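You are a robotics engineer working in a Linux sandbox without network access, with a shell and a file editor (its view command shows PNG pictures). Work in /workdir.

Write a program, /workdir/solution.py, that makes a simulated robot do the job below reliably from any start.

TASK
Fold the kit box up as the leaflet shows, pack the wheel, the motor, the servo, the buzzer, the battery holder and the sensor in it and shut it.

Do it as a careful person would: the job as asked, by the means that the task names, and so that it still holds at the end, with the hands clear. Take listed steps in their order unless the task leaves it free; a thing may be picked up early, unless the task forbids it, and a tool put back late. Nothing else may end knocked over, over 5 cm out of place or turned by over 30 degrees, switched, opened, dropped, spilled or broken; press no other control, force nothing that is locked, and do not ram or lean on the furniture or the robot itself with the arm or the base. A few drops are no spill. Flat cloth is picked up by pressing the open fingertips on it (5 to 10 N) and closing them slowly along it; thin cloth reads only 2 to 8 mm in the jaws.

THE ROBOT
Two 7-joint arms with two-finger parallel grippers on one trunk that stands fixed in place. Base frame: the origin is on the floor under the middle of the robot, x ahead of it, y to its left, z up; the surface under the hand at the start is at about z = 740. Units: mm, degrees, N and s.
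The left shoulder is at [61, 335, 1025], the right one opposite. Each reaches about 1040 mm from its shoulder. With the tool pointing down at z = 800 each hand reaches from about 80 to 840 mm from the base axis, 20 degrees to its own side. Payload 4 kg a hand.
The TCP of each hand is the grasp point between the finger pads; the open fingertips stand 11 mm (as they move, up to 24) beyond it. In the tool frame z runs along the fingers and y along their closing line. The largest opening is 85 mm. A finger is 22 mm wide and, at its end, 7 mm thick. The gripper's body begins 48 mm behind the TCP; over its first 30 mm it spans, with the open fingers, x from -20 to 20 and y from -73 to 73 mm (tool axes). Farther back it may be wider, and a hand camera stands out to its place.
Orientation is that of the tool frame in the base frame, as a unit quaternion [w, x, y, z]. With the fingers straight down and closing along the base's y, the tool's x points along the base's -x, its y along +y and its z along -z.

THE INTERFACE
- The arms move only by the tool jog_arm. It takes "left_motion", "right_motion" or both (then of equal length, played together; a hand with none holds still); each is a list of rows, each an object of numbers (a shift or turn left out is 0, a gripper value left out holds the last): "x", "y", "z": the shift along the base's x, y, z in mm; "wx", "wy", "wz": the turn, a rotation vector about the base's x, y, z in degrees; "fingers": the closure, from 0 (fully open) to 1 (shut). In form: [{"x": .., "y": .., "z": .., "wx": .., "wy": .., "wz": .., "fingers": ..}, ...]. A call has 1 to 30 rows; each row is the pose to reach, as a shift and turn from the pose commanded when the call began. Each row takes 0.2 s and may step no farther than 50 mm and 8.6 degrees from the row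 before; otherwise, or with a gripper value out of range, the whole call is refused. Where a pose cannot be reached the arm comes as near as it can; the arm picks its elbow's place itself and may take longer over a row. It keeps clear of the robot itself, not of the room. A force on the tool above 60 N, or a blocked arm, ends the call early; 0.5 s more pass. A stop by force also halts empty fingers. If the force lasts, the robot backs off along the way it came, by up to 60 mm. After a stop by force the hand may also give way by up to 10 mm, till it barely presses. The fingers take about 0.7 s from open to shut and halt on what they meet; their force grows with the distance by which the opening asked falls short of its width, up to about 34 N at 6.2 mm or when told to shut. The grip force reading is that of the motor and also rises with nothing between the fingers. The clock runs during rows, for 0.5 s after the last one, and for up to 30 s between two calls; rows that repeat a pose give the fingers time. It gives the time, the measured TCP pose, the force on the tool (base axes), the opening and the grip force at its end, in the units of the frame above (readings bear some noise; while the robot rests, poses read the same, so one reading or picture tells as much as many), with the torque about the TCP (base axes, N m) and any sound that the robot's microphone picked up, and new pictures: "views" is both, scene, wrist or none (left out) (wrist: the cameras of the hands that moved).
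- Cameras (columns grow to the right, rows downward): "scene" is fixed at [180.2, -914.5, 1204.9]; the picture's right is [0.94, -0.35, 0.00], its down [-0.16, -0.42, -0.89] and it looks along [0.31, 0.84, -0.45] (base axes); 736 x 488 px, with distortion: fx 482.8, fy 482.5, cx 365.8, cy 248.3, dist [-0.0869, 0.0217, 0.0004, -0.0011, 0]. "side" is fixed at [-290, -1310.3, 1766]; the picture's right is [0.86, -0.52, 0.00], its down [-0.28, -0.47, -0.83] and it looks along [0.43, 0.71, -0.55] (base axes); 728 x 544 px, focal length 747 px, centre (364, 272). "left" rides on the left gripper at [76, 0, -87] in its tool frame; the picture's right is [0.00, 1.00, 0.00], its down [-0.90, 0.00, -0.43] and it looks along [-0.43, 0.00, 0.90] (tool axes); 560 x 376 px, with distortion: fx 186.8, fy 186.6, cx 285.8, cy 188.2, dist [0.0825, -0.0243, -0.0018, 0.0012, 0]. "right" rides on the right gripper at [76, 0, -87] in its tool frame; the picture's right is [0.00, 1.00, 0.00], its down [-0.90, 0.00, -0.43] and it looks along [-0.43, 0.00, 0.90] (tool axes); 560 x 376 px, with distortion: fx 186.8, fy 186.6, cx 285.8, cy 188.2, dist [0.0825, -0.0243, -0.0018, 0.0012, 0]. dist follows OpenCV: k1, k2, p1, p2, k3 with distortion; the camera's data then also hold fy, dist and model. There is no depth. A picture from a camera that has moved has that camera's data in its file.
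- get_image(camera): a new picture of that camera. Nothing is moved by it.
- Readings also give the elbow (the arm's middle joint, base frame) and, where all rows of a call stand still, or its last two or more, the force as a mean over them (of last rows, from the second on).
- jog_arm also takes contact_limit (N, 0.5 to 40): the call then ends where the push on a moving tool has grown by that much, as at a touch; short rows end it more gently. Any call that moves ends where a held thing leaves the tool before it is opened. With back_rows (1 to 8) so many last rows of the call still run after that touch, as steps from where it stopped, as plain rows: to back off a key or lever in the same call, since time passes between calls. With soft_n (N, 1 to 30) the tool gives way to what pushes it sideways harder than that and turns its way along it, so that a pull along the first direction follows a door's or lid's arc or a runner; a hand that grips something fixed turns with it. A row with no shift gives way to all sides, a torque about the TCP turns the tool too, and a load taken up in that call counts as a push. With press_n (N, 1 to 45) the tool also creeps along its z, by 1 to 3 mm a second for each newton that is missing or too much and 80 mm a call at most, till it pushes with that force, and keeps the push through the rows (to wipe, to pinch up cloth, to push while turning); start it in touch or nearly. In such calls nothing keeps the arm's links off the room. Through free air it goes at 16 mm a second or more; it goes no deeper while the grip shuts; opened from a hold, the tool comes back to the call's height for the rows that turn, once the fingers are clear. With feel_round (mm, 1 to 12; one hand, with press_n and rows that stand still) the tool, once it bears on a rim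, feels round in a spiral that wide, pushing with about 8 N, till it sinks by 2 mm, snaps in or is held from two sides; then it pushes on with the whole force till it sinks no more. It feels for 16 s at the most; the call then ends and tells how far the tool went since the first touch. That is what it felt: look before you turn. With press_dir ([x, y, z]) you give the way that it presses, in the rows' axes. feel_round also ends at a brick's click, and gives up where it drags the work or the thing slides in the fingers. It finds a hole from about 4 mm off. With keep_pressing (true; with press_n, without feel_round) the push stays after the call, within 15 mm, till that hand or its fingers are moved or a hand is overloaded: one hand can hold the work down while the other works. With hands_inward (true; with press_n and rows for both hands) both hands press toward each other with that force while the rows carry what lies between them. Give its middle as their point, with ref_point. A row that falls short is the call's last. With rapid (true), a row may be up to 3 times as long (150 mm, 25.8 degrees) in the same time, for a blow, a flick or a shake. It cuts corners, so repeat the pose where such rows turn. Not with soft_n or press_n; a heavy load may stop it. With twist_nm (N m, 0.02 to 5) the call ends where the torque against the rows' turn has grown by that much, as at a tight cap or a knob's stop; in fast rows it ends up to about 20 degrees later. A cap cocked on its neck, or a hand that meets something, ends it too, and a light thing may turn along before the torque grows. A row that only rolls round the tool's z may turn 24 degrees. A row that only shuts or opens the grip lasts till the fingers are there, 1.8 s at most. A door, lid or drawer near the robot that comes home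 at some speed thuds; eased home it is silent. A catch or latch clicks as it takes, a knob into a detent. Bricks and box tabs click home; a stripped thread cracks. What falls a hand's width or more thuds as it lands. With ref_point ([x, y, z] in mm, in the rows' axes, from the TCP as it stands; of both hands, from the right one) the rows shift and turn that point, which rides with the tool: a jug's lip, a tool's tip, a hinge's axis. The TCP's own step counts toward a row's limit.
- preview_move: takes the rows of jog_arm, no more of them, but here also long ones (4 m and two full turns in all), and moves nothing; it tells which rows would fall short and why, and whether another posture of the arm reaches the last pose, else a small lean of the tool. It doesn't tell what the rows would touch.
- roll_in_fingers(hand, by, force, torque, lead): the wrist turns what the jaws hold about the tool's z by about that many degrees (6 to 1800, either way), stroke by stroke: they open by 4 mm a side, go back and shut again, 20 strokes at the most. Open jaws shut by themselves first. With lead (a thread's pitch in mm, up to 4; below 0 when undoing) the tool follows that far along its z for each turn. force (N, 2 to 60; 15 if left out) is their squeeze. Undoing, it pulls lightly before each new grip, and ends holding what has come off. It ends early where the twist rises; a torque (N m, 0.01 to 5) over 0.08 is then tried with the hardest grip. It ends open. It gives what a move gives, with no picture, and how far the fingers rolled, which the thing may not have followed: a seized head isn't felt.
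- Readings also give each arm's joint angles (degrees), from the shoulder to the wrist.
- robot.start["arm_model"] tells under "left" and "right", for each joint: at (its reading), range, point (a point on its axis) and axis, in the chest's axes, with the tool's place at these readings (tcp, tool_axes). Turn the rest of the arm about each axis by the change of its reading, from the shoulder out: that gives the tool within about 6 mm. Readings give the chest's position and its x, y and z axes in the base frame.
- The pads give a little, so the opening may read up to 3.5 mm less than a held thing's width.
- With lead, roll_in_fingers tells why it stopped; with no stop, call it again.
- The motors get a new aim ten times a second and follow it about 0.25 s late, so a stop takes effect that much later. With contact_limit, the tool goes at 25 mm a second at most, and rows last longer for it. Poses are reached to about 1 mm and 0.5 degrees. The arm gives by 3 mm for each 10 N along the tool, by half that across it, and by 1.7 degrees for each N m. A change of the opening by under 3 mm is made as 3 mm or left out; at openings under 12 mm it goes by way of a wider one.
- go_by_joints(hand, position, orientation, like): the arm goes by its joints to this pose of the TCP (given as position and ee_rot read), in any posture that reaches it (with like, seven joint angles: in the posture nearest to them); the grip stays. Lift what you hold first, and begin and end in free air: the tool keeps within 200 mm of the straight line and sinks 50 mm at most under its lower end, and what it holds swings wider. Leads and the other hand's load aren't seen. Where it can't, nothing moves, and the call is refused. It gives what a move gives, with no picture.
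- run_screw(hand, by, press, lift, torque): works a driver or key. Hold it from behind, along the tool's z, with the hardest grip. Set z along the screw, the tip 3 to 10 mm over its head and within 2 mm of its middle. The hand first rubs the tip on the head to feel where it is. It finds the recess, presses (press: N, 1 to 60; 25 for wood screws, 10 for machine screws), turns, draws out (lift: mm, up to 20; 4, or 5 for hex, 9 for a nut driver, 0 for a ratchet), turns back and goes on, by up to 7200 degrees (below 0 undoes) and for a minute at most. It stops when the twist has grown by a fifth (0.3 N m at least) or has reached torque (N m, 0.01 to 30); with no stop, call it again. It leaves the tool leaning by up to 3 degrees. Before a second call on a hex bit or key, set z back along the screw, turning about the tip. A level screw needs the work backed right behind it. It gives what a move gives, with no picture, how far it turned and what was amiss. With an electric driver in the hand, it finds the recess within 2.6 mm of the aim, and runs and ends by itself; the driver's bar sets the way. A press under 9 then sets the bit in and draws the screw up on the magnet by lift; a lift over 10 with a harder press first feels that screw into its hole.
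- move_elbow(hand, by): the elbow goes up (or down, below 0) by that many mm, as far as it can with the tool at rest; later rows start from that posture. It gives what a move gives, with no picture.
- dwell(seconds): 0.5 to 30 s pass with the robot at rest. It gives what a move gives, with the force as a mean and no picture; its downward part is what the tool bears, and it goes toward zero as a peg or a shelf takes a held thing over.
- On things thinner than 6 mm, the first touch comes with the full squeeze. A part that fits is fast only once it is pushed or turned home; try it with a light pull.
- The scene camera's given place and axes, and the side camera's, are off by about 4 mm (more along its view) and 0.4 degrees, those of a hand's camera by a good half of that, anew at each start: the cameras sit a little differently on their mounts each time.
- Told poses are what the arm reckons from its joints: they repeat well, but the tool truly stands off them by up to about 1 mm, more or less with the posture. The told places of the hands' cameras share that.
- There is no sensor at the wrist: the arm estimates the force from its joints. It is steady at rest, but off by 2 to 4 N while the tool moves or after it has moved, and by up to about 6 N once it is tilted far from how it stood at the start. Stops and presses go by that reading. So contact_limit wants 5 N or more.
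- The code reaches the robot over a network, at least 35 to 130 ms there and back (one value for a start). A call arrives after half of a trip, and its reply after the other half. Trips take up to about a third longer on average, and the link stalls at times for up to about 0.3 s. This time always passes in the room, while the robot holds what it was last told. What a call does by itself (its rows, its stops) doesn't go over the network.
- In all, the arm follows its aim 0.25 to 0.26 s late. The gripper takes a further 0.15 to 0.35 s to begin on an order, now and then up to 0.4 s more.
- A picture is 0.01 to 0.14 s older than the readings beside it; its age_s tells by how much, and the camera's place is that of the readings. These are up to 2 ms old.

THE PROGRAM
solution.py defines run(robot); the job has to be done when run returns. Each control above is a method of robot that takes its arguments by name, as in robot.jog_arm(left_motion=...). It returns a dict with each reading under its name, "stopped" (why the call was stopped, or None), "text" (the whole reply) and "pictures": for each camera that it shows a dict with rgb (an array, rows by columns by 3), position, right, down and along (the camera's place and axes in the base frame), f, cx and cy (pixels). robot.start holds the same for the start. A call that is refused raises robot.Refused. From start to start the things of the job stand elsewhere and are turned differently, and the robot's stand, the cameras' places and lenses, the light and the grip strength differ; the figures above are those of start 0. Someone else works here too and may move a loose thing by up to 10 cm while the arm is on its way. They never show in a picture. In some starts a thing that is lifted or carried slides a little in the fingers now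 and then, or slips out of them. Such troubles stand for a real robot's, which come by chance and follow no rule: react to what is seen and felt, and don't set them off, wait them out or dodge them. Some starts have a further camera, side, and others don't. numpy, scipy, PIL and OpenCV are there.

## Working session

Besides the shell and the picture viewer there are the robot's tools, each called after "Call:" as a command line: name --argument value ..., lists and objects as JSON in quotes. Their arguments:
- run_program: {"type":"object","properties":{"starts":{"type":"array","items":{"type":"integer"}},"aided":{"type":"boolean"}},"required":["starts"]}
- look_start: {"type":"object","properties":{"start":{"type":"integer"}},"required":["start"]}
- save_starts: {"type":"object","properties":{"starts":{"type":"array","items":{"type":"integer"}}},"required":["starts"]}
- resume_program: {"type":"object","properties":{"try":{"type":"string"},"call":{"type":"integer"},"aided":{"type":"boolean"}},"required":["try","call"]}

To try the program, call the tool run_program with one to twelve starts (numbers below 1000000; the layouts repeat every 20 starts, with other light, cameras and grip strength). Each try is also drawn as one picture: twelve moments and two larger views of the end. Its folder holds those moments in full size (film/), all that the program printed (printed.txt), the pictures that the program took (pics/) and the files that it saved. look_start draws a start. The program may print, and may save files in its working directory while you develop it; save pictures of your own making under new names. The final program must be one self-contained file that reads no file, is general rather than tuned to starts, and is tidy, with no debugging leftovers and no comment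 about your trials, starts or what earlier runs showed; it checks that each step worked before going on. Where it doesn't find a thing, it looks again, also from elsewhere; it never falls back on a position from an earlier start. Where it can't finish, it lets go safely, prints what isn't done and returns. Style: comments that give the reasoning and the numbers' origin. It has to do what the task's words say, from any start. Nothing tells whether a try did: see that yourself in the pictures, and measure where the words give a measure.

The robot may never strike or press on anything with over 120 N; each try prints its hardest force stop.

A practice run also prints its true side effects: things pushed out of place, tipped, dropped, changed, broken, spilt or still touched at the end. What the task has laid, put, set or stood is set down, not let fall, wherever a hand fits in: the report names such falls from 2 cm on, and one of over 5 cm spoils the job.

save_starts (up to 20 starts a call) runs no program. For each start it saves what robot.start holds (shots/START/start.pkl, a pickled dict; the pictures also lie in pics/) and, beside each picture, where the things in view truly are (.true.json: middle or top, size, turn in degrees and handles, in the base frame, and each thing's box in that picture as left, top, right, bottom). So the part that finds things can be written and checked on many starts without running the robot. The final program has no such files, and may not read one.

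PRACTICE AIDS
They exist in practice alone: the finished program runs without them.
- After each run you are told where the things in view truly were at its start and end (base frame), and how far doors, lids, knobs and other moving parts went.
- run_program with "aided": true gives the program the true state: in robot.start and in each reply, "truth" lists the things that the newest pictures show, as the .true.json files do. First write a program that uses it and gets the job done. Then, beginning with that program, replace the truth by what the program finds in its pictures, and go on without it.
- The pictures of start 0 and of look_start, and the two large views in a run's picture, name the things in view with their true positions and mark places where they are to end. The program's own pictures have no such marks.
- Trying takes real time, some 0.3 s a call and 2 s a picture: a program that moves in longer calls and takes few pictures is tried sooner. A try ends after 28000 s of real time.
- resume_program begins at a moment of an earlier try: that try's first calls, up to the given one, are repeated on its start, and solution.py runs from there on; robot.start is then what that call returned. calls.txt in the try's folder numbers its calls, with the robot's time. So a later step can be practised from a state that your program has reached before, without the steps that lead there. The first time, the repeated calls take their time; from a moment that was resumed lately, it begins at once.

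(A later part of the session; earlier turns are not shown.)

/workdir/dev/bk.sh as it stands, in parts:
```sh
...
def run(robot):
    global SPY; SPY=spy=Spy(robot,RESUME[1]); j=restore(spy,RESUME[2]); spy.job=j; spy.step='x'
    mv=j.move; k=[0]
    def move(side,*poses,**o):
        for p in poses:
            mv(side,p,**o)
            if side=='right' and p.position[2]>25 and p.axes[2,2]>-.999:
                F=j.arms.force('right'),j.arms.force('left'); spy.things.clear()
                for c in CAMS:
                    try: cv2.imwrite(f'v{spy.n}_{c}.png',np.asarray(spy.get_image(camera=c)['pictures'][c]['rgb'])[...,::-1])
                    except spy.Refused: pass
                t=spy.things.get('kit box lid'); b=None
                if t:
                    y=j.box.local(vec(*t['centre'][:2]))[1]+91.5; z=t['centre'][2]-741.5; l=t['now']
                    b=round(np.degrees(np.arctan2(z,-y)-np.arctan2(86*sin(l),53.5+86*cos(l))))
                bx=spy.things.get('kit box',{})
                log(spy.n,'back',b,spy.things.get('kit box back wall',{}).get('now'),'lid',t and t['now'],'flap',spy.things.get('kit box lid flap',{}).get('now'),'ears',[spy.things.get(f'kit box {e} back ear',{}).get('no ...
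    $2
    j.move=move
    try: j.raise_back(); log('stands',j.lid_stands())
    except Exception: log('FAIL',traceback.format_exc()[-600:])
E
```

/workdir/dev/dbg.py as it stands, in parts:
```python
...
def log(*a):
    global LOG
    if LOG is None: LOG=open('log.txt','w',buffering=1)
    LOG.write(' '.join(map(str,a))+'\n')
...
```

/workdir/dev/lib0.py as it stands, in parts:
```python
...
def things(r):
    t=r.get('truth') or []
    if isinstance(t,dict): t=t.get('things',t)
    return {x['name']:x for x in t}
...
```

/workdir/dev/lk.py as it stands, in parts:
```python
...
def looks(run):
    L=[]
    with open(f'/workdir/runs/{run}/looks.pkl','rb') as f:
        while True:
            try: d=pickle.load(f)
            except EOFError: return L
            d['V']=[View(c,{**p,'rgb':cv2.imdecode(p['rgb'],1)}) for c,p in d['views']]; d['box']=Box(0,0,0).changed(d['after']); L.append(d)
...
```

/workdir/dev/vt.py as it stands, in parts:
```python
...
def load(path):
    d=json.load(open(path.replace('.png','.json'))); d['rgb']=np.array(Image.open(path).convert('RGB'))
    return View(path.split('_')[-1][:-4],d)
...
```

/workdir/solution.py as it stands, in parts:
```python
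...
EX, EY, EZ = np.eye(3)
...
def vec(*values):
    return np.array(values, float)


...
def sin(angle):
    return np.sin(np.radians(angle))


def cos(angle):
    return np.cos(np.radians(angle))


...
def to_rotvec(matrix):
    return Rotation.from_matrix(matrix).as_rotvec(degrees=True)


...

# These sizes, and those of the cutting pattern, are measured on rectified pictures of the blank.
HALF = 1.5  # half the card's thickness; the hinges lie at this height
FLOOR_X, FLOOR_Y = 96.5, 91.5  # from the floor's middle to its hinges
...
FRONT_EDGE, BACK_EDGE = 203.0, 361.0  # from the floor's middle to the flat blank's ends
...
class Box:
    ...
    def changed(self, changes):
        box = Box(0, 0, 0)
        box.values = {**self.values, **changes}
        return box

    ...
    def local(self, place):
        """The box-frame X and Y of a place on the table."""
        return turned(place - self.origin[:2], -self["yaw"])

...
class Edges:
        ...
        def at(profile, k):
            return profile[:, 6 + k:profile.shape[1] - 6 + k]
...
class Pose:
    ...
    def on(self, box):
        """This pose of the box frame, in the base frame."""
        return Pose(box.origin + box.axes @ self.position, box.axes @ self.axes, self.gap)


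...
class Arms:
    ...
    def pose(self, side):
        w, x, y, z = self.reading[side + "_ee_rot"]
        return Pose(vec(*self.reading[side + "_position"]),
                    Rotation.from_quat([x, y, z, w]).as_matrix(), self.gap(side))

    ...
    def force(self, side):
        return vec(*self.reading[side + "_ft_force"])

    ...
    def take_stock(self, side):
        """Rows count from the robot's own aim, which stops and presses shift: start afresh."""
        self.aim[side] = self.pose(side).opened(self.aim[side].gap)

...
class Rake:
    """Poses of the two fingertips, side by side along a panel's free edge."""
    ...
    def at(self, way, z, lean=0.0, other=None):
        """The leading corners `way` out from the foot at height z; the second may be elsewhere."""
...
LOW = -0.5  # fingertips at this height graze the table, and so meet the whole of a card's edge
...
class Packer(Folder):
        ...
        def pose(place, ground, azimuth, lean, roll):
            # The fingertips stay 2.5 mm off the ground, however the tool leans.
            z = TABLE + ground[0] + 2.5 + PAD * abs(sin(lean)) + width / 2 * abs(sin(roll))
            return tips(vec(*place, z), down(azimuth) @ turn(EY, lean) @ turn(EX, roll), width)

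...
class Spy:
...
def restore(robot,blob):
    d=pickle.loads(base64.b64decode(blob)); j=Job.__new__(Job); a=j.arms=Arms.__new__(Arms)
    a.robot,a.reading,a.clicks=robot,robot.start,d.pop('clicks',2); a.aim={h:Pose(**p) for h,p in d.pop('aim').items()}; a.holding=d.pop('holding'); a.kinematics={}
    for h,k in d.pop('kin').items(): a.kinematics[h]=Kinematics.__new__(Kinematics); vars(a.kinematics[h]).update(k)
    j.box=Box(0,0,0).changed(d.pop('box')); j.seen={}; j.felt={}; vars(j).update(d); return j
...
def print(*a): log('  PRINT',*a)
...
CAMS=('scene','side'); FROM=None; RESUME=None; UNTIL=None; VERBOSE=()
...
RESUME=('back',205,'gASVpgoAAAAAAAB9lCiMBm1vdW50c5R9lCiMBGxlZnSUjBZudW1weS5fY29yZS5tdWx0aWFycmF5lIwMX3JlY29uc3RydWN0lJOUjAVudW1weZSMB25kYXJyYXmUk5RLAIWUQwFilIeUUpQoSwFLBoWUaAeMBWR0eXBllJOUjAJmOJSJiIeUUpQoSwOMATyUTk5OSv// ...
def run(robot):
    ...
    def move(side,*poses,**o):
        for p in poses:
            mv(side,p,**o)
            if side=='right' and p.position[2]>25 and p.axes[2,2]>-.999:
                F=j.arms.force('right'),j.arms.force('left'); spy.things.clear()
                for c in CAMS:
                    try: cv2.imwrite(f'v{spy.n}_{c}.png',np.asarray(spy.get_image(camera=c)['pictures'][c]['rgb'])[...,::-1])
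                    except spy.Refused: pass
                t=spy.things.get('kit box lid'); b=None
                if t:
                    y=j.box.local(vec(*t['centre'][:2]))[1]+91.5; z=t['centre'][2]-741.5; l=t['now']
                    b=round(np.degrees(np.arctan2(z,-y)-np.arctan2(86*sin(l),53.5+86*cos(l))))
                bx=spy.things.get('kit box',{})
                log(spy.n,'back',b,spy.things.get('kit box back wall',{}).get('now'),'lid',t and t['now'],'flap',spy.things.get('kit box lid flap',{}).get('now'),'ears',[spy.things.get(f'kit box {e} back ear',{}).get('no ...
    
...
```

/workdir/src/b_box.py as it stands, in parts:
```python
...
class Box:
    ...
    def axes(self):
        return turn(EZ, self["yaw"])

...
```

```bash
cd /workdir && python3 - <<'E'
s=open('dev/bk.sh').read()
s=s.replace("""        for p in poses:
            mv(side,p,**o)
""","""        if o.get('step')==12 and len(poses)==8 and ${3:-0}:
            mv(side,*poses[:${3:-0}],**o); poses=(None,)+poses[${3:-0}:]; last=poses[1]
        elif side=='right' and len(poses)>1 and poses[0].position[2]<25 and poses[0].axes[2,2]<-.999: return mv(side,*poses,**o)
        for p in poses:
            if p: mv(side,p,**o)
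            else: p=last
            if k[0]>${4:-99}: raise SystemError
            k[0]+=side=='right' and p.position[2]>100 and p.axes[2,2]>-.999
""").replace("except Exception: log('FAIL'","except SystemError: pass\n    except Exception: log('FAIL'")
open('dev/bk.sh','w').write(s)
E
bash dev/bk.sh 091_start1001 '' 6 5
```

```text
resume at call 205
```

Call:
resume_program --try "091_start1001" --call 205 --aided true

```text
start 1001: the program ran to its end; ended at 513 s after 46 calls; force stops 0; side effects: kit box roll is still touched; kit box lid is still touched; picture: runs/093_start1001/film.png
truly, at the start (base frame, mm): kit box middle [423.0, -122.0, 741.0], turned 162.0 degrees; wheel middle [346.0, 313.0, 758.0], turned 53.0 degrees; kit box inside top [422.0, -124.0, 743.0], turned 162.0 degrees; motor middle [420.0, 260.0, 760.0], turned 145.0 degrees; servo middle [468.0, 323.0, 759.0], turned 140.0 degrees; buzzer middle [396.0, 381.0, 758.0], turned 138.0 degrees; battery holder middle [498.0, 202.0, 758.0], turned 141.0 degrees; sensor middle [545.0, 266.0, 758.0], turned 146.0 degrees; goods board middle [451.0, 287.0, 744.0], turned 53.0 degrees; kit box right side middle [305.0, -85.0, 741.0], turned to 0.0 degrees (shut 90.0, open 0.0); kit box right front ear middle [341.0, 27.0, 741.0], turned to -0.0 degrees (shut 90.0, open 0.0); kit box front wall middle [459.0, -9.0, 741.0], turned to -0.0 degrees (shut 90.0, open 0.0); kit box wall top middle [468.0, 19.0, 741.0], turned to -0.0 degrees (shut 90.0, open 0.0); kit box inner wall middle [476.0, 47.0, 741.0], turned to -0.0 degrees (shut 90.0, open 0.0); kit box right back ear middle [270.0, -197.0, 741.0], turned to 0.0 degrees (shut 90.0, open 0.0); kit box back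 wall middle [387.0, -235.0, 741.0], turned to -0.0 degrees (shut 90.0, open 0.0)
truly, at the end (base frame, mm): kit box middle [446.0, -138.0, 741.0], turned 171.0 degrees; wheel middle [346.0, 313.0, 758.0], turned 53.0 degrees; kit box inside top [445.0, -140.0, 743.0], turned 171.0 degrees; motor middle [420.0, 260.0, 760.0], turned 145.0 degrees; servo middle [468.0, 323.0, 759.0], turned 140.0 degrees; buzzer middle [396.0, 381.0, 758.0], turned 138.0 degrees; battery holder middle [498.0, 202.0, 758.0], turned 141.0 degrees; sensor middle [545.0, 266.0, 758.0], turned 146.0 degrees; kit box wall top middle [459.0, -52.0, 794.0], turned to 93.9 degrees (shut 90.0, open 0.0); kit box front wall middle [460.0, -48.0, 768.0], turned to 90.5 degrees (shut 90.0, open 0.0); kit box lid middle [441.0, -169.0, 856.0], turned to 43.9 degrees (shut 90.0, open 0.0); kit box lid flap middle [453.0, -93.0, 934.0], turned to 1.1 degrees (shut 90.0, open 0.0); kit box right lid wing middle [330.0, -149.0, 859.0], turned to 0.2 degrees (shut 90.0, open 0.0); kit box left lid wing middle [553.0, -183.0, 859.0], turned to 0.3 degrees (shut 90.0, open 0.0); kit box right side middle [350.0, -124.0, 768.0], turned to 89.7 degrees (shut 90.0, open 0.0); kit box left side middle [541.0, -153.0, 768.0], turned to 89.8 degrees (shut 90.0, open 0.0)
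truly, parts that move: kit box right side turns from 90 (shut) to 0 (open) degrees: 0 at the start, 0 to 89.7 on the way, 89.7 at the end; kit box right front ear turns from 90 (shut) to 0 (open) degrees: -0 at the start, -0 to -0 on the way, -0 at the end; kit box front wall turns from 90 (shut) to 0 (open) degrees: -0 at the start, -0 to 90.5 on the way, 90.5 at the end; kit box wall top turns from 90 (shut) to 0 (open) degrees: -0 at the start, -0 to 93.9 on the way, 93.9 at the end; kit box inner wall turns from 90 (shut) to 0 (open) degrees: -0 at the start, -0 to 89.4 on the way, 85.3 at the end; kit box right back ear turns from 90 (shut) to 0 (open) degrees: 0 at the start, 0 to 90.8 on the way, 90.7 at the end; kit box back wall turns from 90 (shut) to 0 (open) degrees: -0 at the start, -0 to 0.4 on the way, 0 at the end; kit box left back ear turns from 90 (shut) to 0 (open) degrees: 90.4 at the start, 90.3 to 90.4 on the way, 90.3 at the end
```

```bash
cd /workdir && cat $(ls -d runs/*|tail -1)/log.txt | cut -c1-170
```

```text
  look 212 444,-141,-8.7 d[-1.7, -0.9, 0.1] err[-0.9, -0.9, 0.3] q0.91 (top 90) (inner 89)
  look 221 445,-140,-8.7 d[0.6, 0.8, -0.0] err[-0.2, -0.1, 0.3] q0.96
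  touch 226 -0.9 F11
235 back 37 None lid 16.6 flap 2.9 ears [None, None] box [446.0, -138.0, 742.0] 0 [[2, -4, -1], [-1, 3, 30]]
238 back 52 None lid 16.4 flap 2.7 ears [None, None] box [446.0, -138.0, 742.0] 0 [[0, -2, -3], [-1, 2, 30]]
241 back 68 None lid 15.7 flap 2.6 ears [None, None] box [446.0, -138.0, 742.0] 0 [[-1, -4, 0], [-1, 2, 30]]
244 back 78 None lid 15.2 flap 2.5 ears [None, None] box [446.0, -138.0, 741.0] 0 [[1, -5, -2], [-1, 2, 30]]
247 back 91 None lid 13.9 flap 2.0 ears [None, None] box [446.0, -138.0, 741.0] 0 [[-1, -2, 0], [-1, 2, 30]]
250 back 91 None lid 28.8 flap 1.2 ears [None, None] box [446.0, -138.0, 741.0] 0 [[0, -3, 0], [-1, 2, 31]]
```

```bash
cd /workdir && sed -n '222,234p' runs/091_start1001/calls.txt | tr '\n' ';'; cat > dev/bk2.sh <<'X'
# bk2.sh run look_n call splits : back-wall path from after get_under; calls end at the listed waypoints
cd /workdir; ./mkd '' '' $1 back; python3 - $1 $2 >> solution.py <<'P'
import pickle,sys
f=open(f'runs/{sys.argv[1]}/looks.pkl','rb')
while True:
    d=pickle.load(f)
    if d['n']==int(sys.argv[2]): print('BOX=',{k:float(v) for k,v in d['after'].items()}); break
P
cat >> solution.py <<E
def tell(spy,j,tag):
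    F=j.arms.force('right'),j.arms.force('left'); spy.things.clear()
    for c in CAMS+('left',):
        try: cv2.imwrite(f'v{spy.n}_{c}.png',np.asarray(spy.get_image(camera=c)['pictures'][c]['rgb'])[...,::-1])
        except spy.Refused: pass
    t=spy.things.get('kit box lid'); b=None; bx=spy.things.get('kit box',{})
    if t:
        y=j.box.local(vec(*t['centre'][:2]))[1]+91.5; z=t['centre'][2]-741.5; l=t['now']
        b=round(np.degrees(np.arctan2(z,-y)-np.arctan2(86*sin(l),53.5+86*cos(l))))
    p=j.arms.pose('right'); a=j.arms.aim['right']
    log(spy.n,tag,'back',b,'lid',t and t['now'],'flap',spy.things.get('kit box lid flap',{}).get('now'),'box',bx.get('centre'),bx.get('yaw'),bx.get('tilt'),np.round(F).astype(int).tolist(),'off',(p.position-a.position).round().tolist(),to_rotvec(p.axes@a.axes.T).round().tolist())
def run(robot):
    global SPY; SPY=spy=Spy(robot,$3); j=restore(spy,RESUME[2]); spy.job=j; spy.step='x'; j.box=j.box.changed(BOX); j.arms.holding={'left':30}
    rake=Rake(vec(0,0,0),-EY,EX); at_end=partial(rake.under,FLOOR_Y,BACK_EDGE-.5)
    j.arms.aim['right']=rake.at(BACK_EDGE-5,LOW).on(j.box); j.arms.take_stock('left')
    try:
        $4
    except Exception: log('FAIL',traceback.format_exc()[-600:])
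E
X
bash dev/bk2.sh 091_start1001 221 227 'R=((3, 5, 10, 4), (6, 15, 11, 3), (10, 25, 13, 2), (20, 25, 15, 1), (35, 25, 18, 0),(50, 20, 20, 0), (65, 15, 22, 0), (80, 10, 22, 0)); tell(spy,j,0)
        for a,b in((0,5),(5,6),(6,7),(7,8)): j.move("right",*(at_end(*r) for r in R[a:b]),step=12); tell(spy,j,R[b-1][0])'
```

```text
222 485.9 s go_by_joints;223 486.8 s jog_arm;224 488.1 s jog_arm;225 489.6 s jog_arm;226 490.4 s jog_arm;227 493.4 s jog_arm;228 500.1 s jog_arm;229 501.3 s jog_arm;230 505.5 s jog_arm;231 510.1 s dwell;232 514.5 s jog_arm;233 516.3 s jog_arm;234 518.8 s go_by_joints;resume at call 205
```

Call:
resume_program --try "091_start1001" --call 227 --aided true

```text
start 1001: the program ran to its end; ended at 506 s after 19 calls; force stops 0; side effects: kit box roll is still touched; kit box inner is still touched; kit box flap is still touched; picture: runs/094_start1001/film.png
truly, at the start (base frame, mm): kit box middle [423.0, -122.0, 741.0], turned 162.0 degrees; wheel middle [346.0, 313.0, 758.0], turned 53.0 degrees; kit box inside top [422.0, -124.0, 743.0], turned 162.0 degrees; motor middle [420.0, 260.0, 760.0], turned 145.0 degrees; servo middle [468.0, 323.0, 759.0], turned 140.0 degrees; buzzer middle [396.0, 381.0, 758.0], turned 138.0 degrees; battery holder middle [498.0, 202.0, 758.0], turned 141.0 degrees; sensor middle [545.0, 266.0, 758.0], turned 146.0 degrees; goods board middle [451.0, 287.0, 744.0], turned 53.0 degrees; kit box right side middle [305.0, -85.0, 741.0], turned to 0.0 degrees (shut 90.0, open 0.0); kit box right front ear middle [341.0, 27.0, 741.0], turned to -0.0 degrees (shut 90.0, open 0.0); kit box front wall middle [459.0, -9.0, 741.0], turned to -0.0 degrees (shut 90.0, open 0.0); kit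 box wall top middle [468.0, 19.0, 741.0], turned to -0.0 degrees (shut 90.0, open 0.0); kit box inner wall middle [476.0, 47.0, 741.0], turned to -0.0 degrees (shut 90.0, open 0.0); kit box right back ear middle [270.0, -197.0, 741.0], turned to 0.0 degrees (shut 90.0, open 0.0); kit box back wall middle [387.0, -235.0, 741.0], turned to -0.0 degrees (shut 90.0, open 0.0)
truly, at the end (base frame, mm): kit box middle [443.0, -137.0, 748.0], turned 170.0 degrees; wheel middle [346.0, 313.0, 758.0], turned 53.0 degrees; kit box inside top [443.0, -139.0, 749.0], turned 170.0 degrees; motor middle [420.0, 260.0, 760.0], turned 145.0 degrees; servo middle [468.0, 323.0, 759.0], turned 140.0 degrees; buzzer middle [396.0, 381.0, 758.0], turned 138.0 degrees; battery holder middle [498.0, 202.0, 758.0], turned 141.0 degrees; sensor middle [545.0, 266.0, 758.0], turned 146.0 degrees; kit box wall top middle [459.0, -47.0, 794.0], turned to 91.2 degrees (shut 90.0, open 0.0); kit box lid flap middle [420.0, -270.0, 979.0], turned to 2.6 degrees (shut 90.0, open 0.0); kit box inner wall middle [458.0, -53.0, 768.0], turned to 88.0 degrees (shut 90.0, open 0.0); kit box front wall middle [459.0, -45.0, 768.0], turned to 90.5 degrees (shut 90.0, open 0.0); kit box lid middle [420.0, -271.0, 870.0], turned to 55.8 degrees (shut 90.0, open 0.0); kit box left side middle [539.0, -152.0, 774.0], turned to 89.8 degrees (shut 90.0, open 0.0); kit box right side middle [348.0, -118.0, 774.0], turned to 89.4 degrees (shut 90.0, open 0.0); kit box left lid wing middle [531.0, -290.0, 874.0], turned to 0.3 degrees (shut 90.0, open 0.0)
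truly, parts that move: kit box right side turns from 90 (shut) to 0 (open) degrees: 0 at the start, 0 to 89.4 on the way, 89.4 at the end; kit box right front ear turns from 90 (shut) to 0 (open) degrees: -0 at the start, -0 to -0 on the way, -0 at the end; kit box front wall turns from 90 (shut) to 0 (open) degrees: -0 at the start, -0 to 90.5 on the way, 90.5 at the end; kit box wall top turns from 90 (shut) to 0 (open) degrees: -0 at the start, -0 to 91.2 on the way, 91.2 at the end; kit box inner wall turns from 90 (shut) to 0 (open) degrees: -0 at the start, -0 to 89.4 on the way, 88 at the end; kit box right back ear turns from 90 (shut) to 0 (open) degrees: 0 at the start, 0 to 90.8 on the way, 90.7 at the end; kit box back wall turns from 90 (shut) to 0 (open) degrees: -0 at the start, -0 to 0.4 on the way, 0.1 at the end; kit box left back ear turns from 90 (shut) to 0 (open) degrees: 90.4 at the start, 90.3 to 90.4 on the way, 90.3 at the end
```

```bash
cd /workdir && cat $(ls -d runs/*|tail -1)/log.txt | cut -c1-190
```

```text
230 0 back 1 lid 2.3 flap 0.1 box [444.0, -138.0, 742.0] 171.0 0 [[-5, -11, 1], [2, 0, 29]] off [-2.0, -5.0, 1.0] [-0.0, -0.0, -1.0]
234 35 back 20 lid 20.3 flap 2.6 box [444.0, -137.0, 744.0] 171.0 2 [[0, -4, -4], [2, 2, 29]] off [-0.0, 1.0, 1.0] [-0.0, 0.0, -0.0]
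238 50 back 26 lid 31.9 flap 2.8 box [444.0, -137.0, 746.0] 170.0 3 [[0, -3, -4], [2, 3, 29]] off [-1.0, 0.0, 0.0] [-0.0, -0.0, -0.0]
242 65 back 31 lid 44.1 flap 2.7 box [444.0, -137.0, 746.0] 170.0 3 [[-1, -4, -3], [2, 3, 28]] off [1.0, 0.0, -1.0] [-0.0, 0.0, -0.0]
246 80 back 37 lid 55.8 flap 2.6 box [443.0, -137.0, 748.0] 170.0 4 [[1, -4, -2], [3, 3, 28]] off [0.0, -0.0, -0.0] [-0.0, 0.0, -0.0]
```

```bash
cd /workdir && cp dev/final_090.py solution.py && wc -l src/*.py && cat src/b_box.py && cat dev/bk2.sh dev/bk.sh
```

```text
   66 src/a_base.py
  133 src/b_box.py
  249 src/c_see.py
  152 src/d_parts.py
  248 src/e_arm.py
  693 src/f_fold.py
  226 src/f_pack.py
   79 src/g_run.py
 1846 total
# ---------------------------------------------------------------------------- the box

# These sizes, and those of the cutting pattern, are measured on rectified pictures of the blank.
HALF = 1.5  # half the card's thickness; the hinges lie at this height
FLOOR_X, FLOOR_Y = 96.5, 91.5  # from the floor's middle to its hinges
SIDE = 52.5  # from a side's hinge to its free edge
WALL, TOP, LID = 53.5, 6.5, 172.0  # between the hinges of a wall, the wall top and the lid
FRONT_EDGE, BACK_EDGE = 203.0, 361.0  # from the floor's middle to the flat blank's ends


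def both_halves(half):
    return half + [(-x, y) for x, y in reversed(half)]


def cutting_pattern():
    """Each panel's parent, a point on its hinge, its way out from there and its flat outline.

    In the panels' names, s is 1 on the far side and -1 on the near one, e is 1 at the front end
    and -1 at the back.
    """
    panels = {
        "floor": (None, None, None, both_halves([(96.5, -91.5), (96.5, 91.5)])),
        "front": ("floor", (0, 91.5), EY, both_halves([(96.5, 91.5), (96.5, 145)])),
        "top": ("front", (0, 145), EY, both_halves([(94, 145), (94, 151.5)])),
        "inner": ("top", (0, 151.5), EY, both_halves([(94, 151.5), (91, 203)])),
        "back": ("floor", (0, -91.5), -EY, both_halves([(96.5, -145), (96.5, -91.5)])),
        "lid": ("back", (0, -145), -EY, both_halves([(92, -317), (92, -145)])),
        "flap": ("lid", (0, -317), -EY, both_halves([(75.5, -361.5), (86.5, -317)])),
    }
    for s in (-1, 1):
        def mirrored(points, e=1):
            return [(s * x, e * y) for x, y in points]
        panels["side", s] = ("floor", (s * 96.5, 0), s * EX, mirrored(
            [(96.5, -88), (149.3, -88), (149.3, 88), (96.5, 88)]))
        for e in (-1, 1):
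            panels["ear", s, e] = (("side", s), (0, e * 88), e * EY, mirrored(
                [(99.5, 88), (147.5, 88), (147.5, 129.5), (137.5, 148), (99.5, 148)], e))
        panels["wing", s] = ("lid", (s * 92, 0), s * EX, mirrored(
            [(92, -150), (105, -155), (117, -166), (127, -181), (136.5, -200), (136.5, -294.5),
             (92, -309.5)]))
    return panels


PANELS = cutting_pattern()
HINGES = [name for name in PANELS if name != "floor"]


class Box:
    """The box's place (x, y, z, yaw) and the angle of each hinge, 0 being flat."""

    def __init__(self, x, y, yaw):
        self.values = {"x": x, "y": y, "z": TABLE, "yaw": yaw, **dict.fromkeys(HINGES, 0.0)}

    def __getitem__(self, key):
        return self.values[key]

    def changed(self, changes):
        box = Box(0, 0, 0)
        box.values = {**self.values, **changes}
        return box

    @property
    def origin(self):
        return vec(self["x"], self["y"], self["z"])

    @property
    def axes(self):
        return turn(EZ, self["yaw"])

    def local(self, place):
        """The box-frame X and Y of a place on the table."""
        return turned(place - self.origin[:2], -self["yaw"])

    def placed(self, x, y):
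        """The place on the table that has this X and Y in the box frame."""
        return self.origin[:2] + turned(vec(x, y), self["yaw"])

    def frames(self):
        """For each panel, the turn and shift that take its flat mid-plane to the base frame."""
        frames = {"floor": (self.axes, self.origin + HALF * EZ)}
        for name in HINGES:
            parent, hinge, out, _ = PANELS[name]
            r, t = frames[parent]
            fold, hinge = turn(vec(out[1], -out[0], 0), self[name]), vec(*hinge, 0)
            frames[name] = (r @ fold, t + r @ (hinge - fold @ hinge))
        return frames


def panel_sides(name):
    """Yields the ends and the outward normal of each side of a panel's outline."""
    corners = np.array([(*p, 0) for p in PANELS[name][3]], float)
    for a, b in zip(corners, np.roll(corners, -1, 0)):
        out = unit(np.cross(b - a, EZ))
        yield a, b, out * np.sign(out @ (a - corners.mean(0)))


def panel_faces(name):
    """The panel as a convex slab: the normals and offsets of its faces."""
    faces = [(out, out @ a) for a, _, out in panel_sides(name)] + [(EZ, HALF), (-EZ, HALF)]
    return np.array([n for n, _ in faces]), np.array([d for _, d in faces])


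def edge_samples():
    """Points 7 mm apart on every panel's outline, with what is known of each."""
    rows = []
    for index, name in enumerate(PANELS):
        for a, b, out in panel_sides(name):
            length = np.linalg.norm(b - a)
            own_hinge = name != "floor" and out @ PANELS[name][2] < -0.99 and abs(
                out @ (a - vec(*PANELS[name][1], 0))) < 0.1
            count = int(length // 7) if length > 12 else 0
            for k in range(count):
                rows.append((index, a + (b - a) * (k + 0.5) / count, unit(b - a), out, own_hinge))
    return [np.array(column) for column in zip(*rows)]


FACES = {name: panel_faces(name) for name in PANELS}
EDGE_PANEL, EDGE_POINT, EDGE_ALONG, EDGE_OUT, EDGE_IS_HINGE = edge_samples()


def first_hit(frames, eye, points):
    """How far from the eye the ray towards each point first meets the box (inf if never)."""
    rays, nearest = unit(points - eye), np.full(len(points), np.inf)
    for name, (r, t) in frames.items():
        normals, offsets = FACES[name]
        slope = rays @ r @ normals.T + 1e-12
        reach = (offsets - normals @ ((eye - t) @ r)) / slope
        enter = np.where(slope < 0, reach, 0).max(1)
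        leave = np.where(slope > 0, reach, np.inf).min(1)
        nearest = np.minimum(nearest, np.where(enter < leave, enter, np.inf))
    return nearest


# bk2.sh run look_n call splits : back-wall path from after get_under; calls end at the listed waypoints
cd /workdir; ./mkd '' '' $1 back; python3 - $1 $2 >> solution.py <<'P'
import pickle,sys
f=open(f'runs/{sys.argv[1]}/looks.pkl','rb')
while True:
    d=pickle.load(f)
    if d['n']==int(sys.argv[2]): print('BOX=',{k:float(v) for k,v in d['after'].items()}); break
P
cat >> solution.py <<E
def tell(spy,j,tag):
    F=j.arms.force('right'),j.arms.force('left'); spy.things.clear()
    for c in CAMS+('left',):
        try: cv2.imwrite(f'v{spy.n}_{c}.png',np.asarray(spy.get_image(camera=c)['pictures'][c]['rgb'])[...,::-1])
        except spy.Refused: pass
    t=spy.things.get('kit box lid'); b=None; bx=spy.things.get('kit box',{})
    if t:
        y=j.box.local(vec(*t['centre'][:2]))[1]+91.5; z=t['centre'][2]-741.5; l=t['now']
        b=round(np.degrees(np.arctan2(z,-y)-np.arctan2(86*sin(l),53.5+86*cos(l))))
    p=j.arms.pose('right'); a=j.arms.aim['right']
    log(spy.n,tag,'back',b,'lid',t and t['now'],'flap',spy.things.get('kit box lid flap',{}).get('now'),'box',bx.get('centre'),bx.get('yaw'),bx.get('tilt'),np.round(F).astype(int).tolist(),'off',(p.position-a.position).round().tolist(),to_rotvec(p.axes@a.axes.T).round().tolist())
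def run(robot):
    global SPY; SPY=spy=Spy(robot,$3); j=restore(spy,RESUME[2]); spy.job=j; spy.step='x'; j.box=j.box.changed(BOX); j.arms.holding={'left':30}
    rake=Rake(vec(0,0,0),-EY,EX); at_end=partial(rake.under,FLOOR_Y,BACK_EDGE-.5)
    j.arms.aim['right']=rake.at(BACK_EDGE-5,LOW).on(j.box); j.arms.take_stock('left')
    try:
        $4
    except Exception: log('FAIL',traceback.format_exc()[-600:])
E
# bk.sh run offset : back-wall test, one call for each waypoint
cd /workdir; ./mkd '' '' $1 back; cat >> solution.py <<E
def run(robot):
    global SPY; SPY=spy=Spy(robot,RESUME[1]); j=restore(spy,RESUME[2]); spy.job=j; spy.step='x'
    mv=j.move; k=[0]
    def move(side,*poses,**o):
        if o.get('step')==12 and len(poses)==8 and ${3:-0}:
            mv(side,*poses[:${3:-0}],**o); poses=(None,)+poses[${3:-0}:]; last=poses[1]
        elif side=='right' and len(poses)>1 and poses[0].position[2]<25 and poses[0].axes[2,2]<-.999: return mv(side,*poses,**o)
        for p in poses:
            if p: mv(side,p,**o)
            else: p=last
            if k[0]>${4:-99}: raise SystemError
            k[0]+=side=='right' and p.position[2]>100 and p.axes[2,2]>-.999
            if side=='right' and p.position[2]>25 and p.axes[2,2]>-.999:
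                F=j.arms.force('right'),j.arms.force('left'); spy.things.clear()
                for c in CAMS:
                    try: cv2.imwrite(f'v{spy.n}_{c}.png',np.asarray(spy.get_image(camera=c)['pictures'][c]['rgb'])[...,::-1])
                    except spy.Refused: pass
                t=spy.things.get('kit box lid'); b=None
                if t:
                    y=j.box.local(vec(*t['centre'][:2]))[1]+91.5; z=t['centre'][2]-741.5; l=t['now']
                    b=round(np.degrees(np.arctan2(z,-y)-np.arctan2(86*sin(l),53.5+86*cos(l))))
                bx=spy.things.get('kit box',{})
                log(spy.n,'back',b,spy.things.get('kit box back wall',{}).get('now'),'lid',t and t['now'],'flap',spy.things.get('kit box lid flap',{}).get('now'),'ears',[spy.things.get(f'kit box {e} back ear',{}).get('now') for e in('left','right')],'box',bx.get('centre'),bx.get('tilt'),np.round(F).astype(int).tolist())
    $2
    j.move=move
    try: j.raise_back(); log('stands',j.lid_stands())
    except SystemError: pass
    except Exception: log('FAIL',traceback.format_exc()[-600:])
E
```

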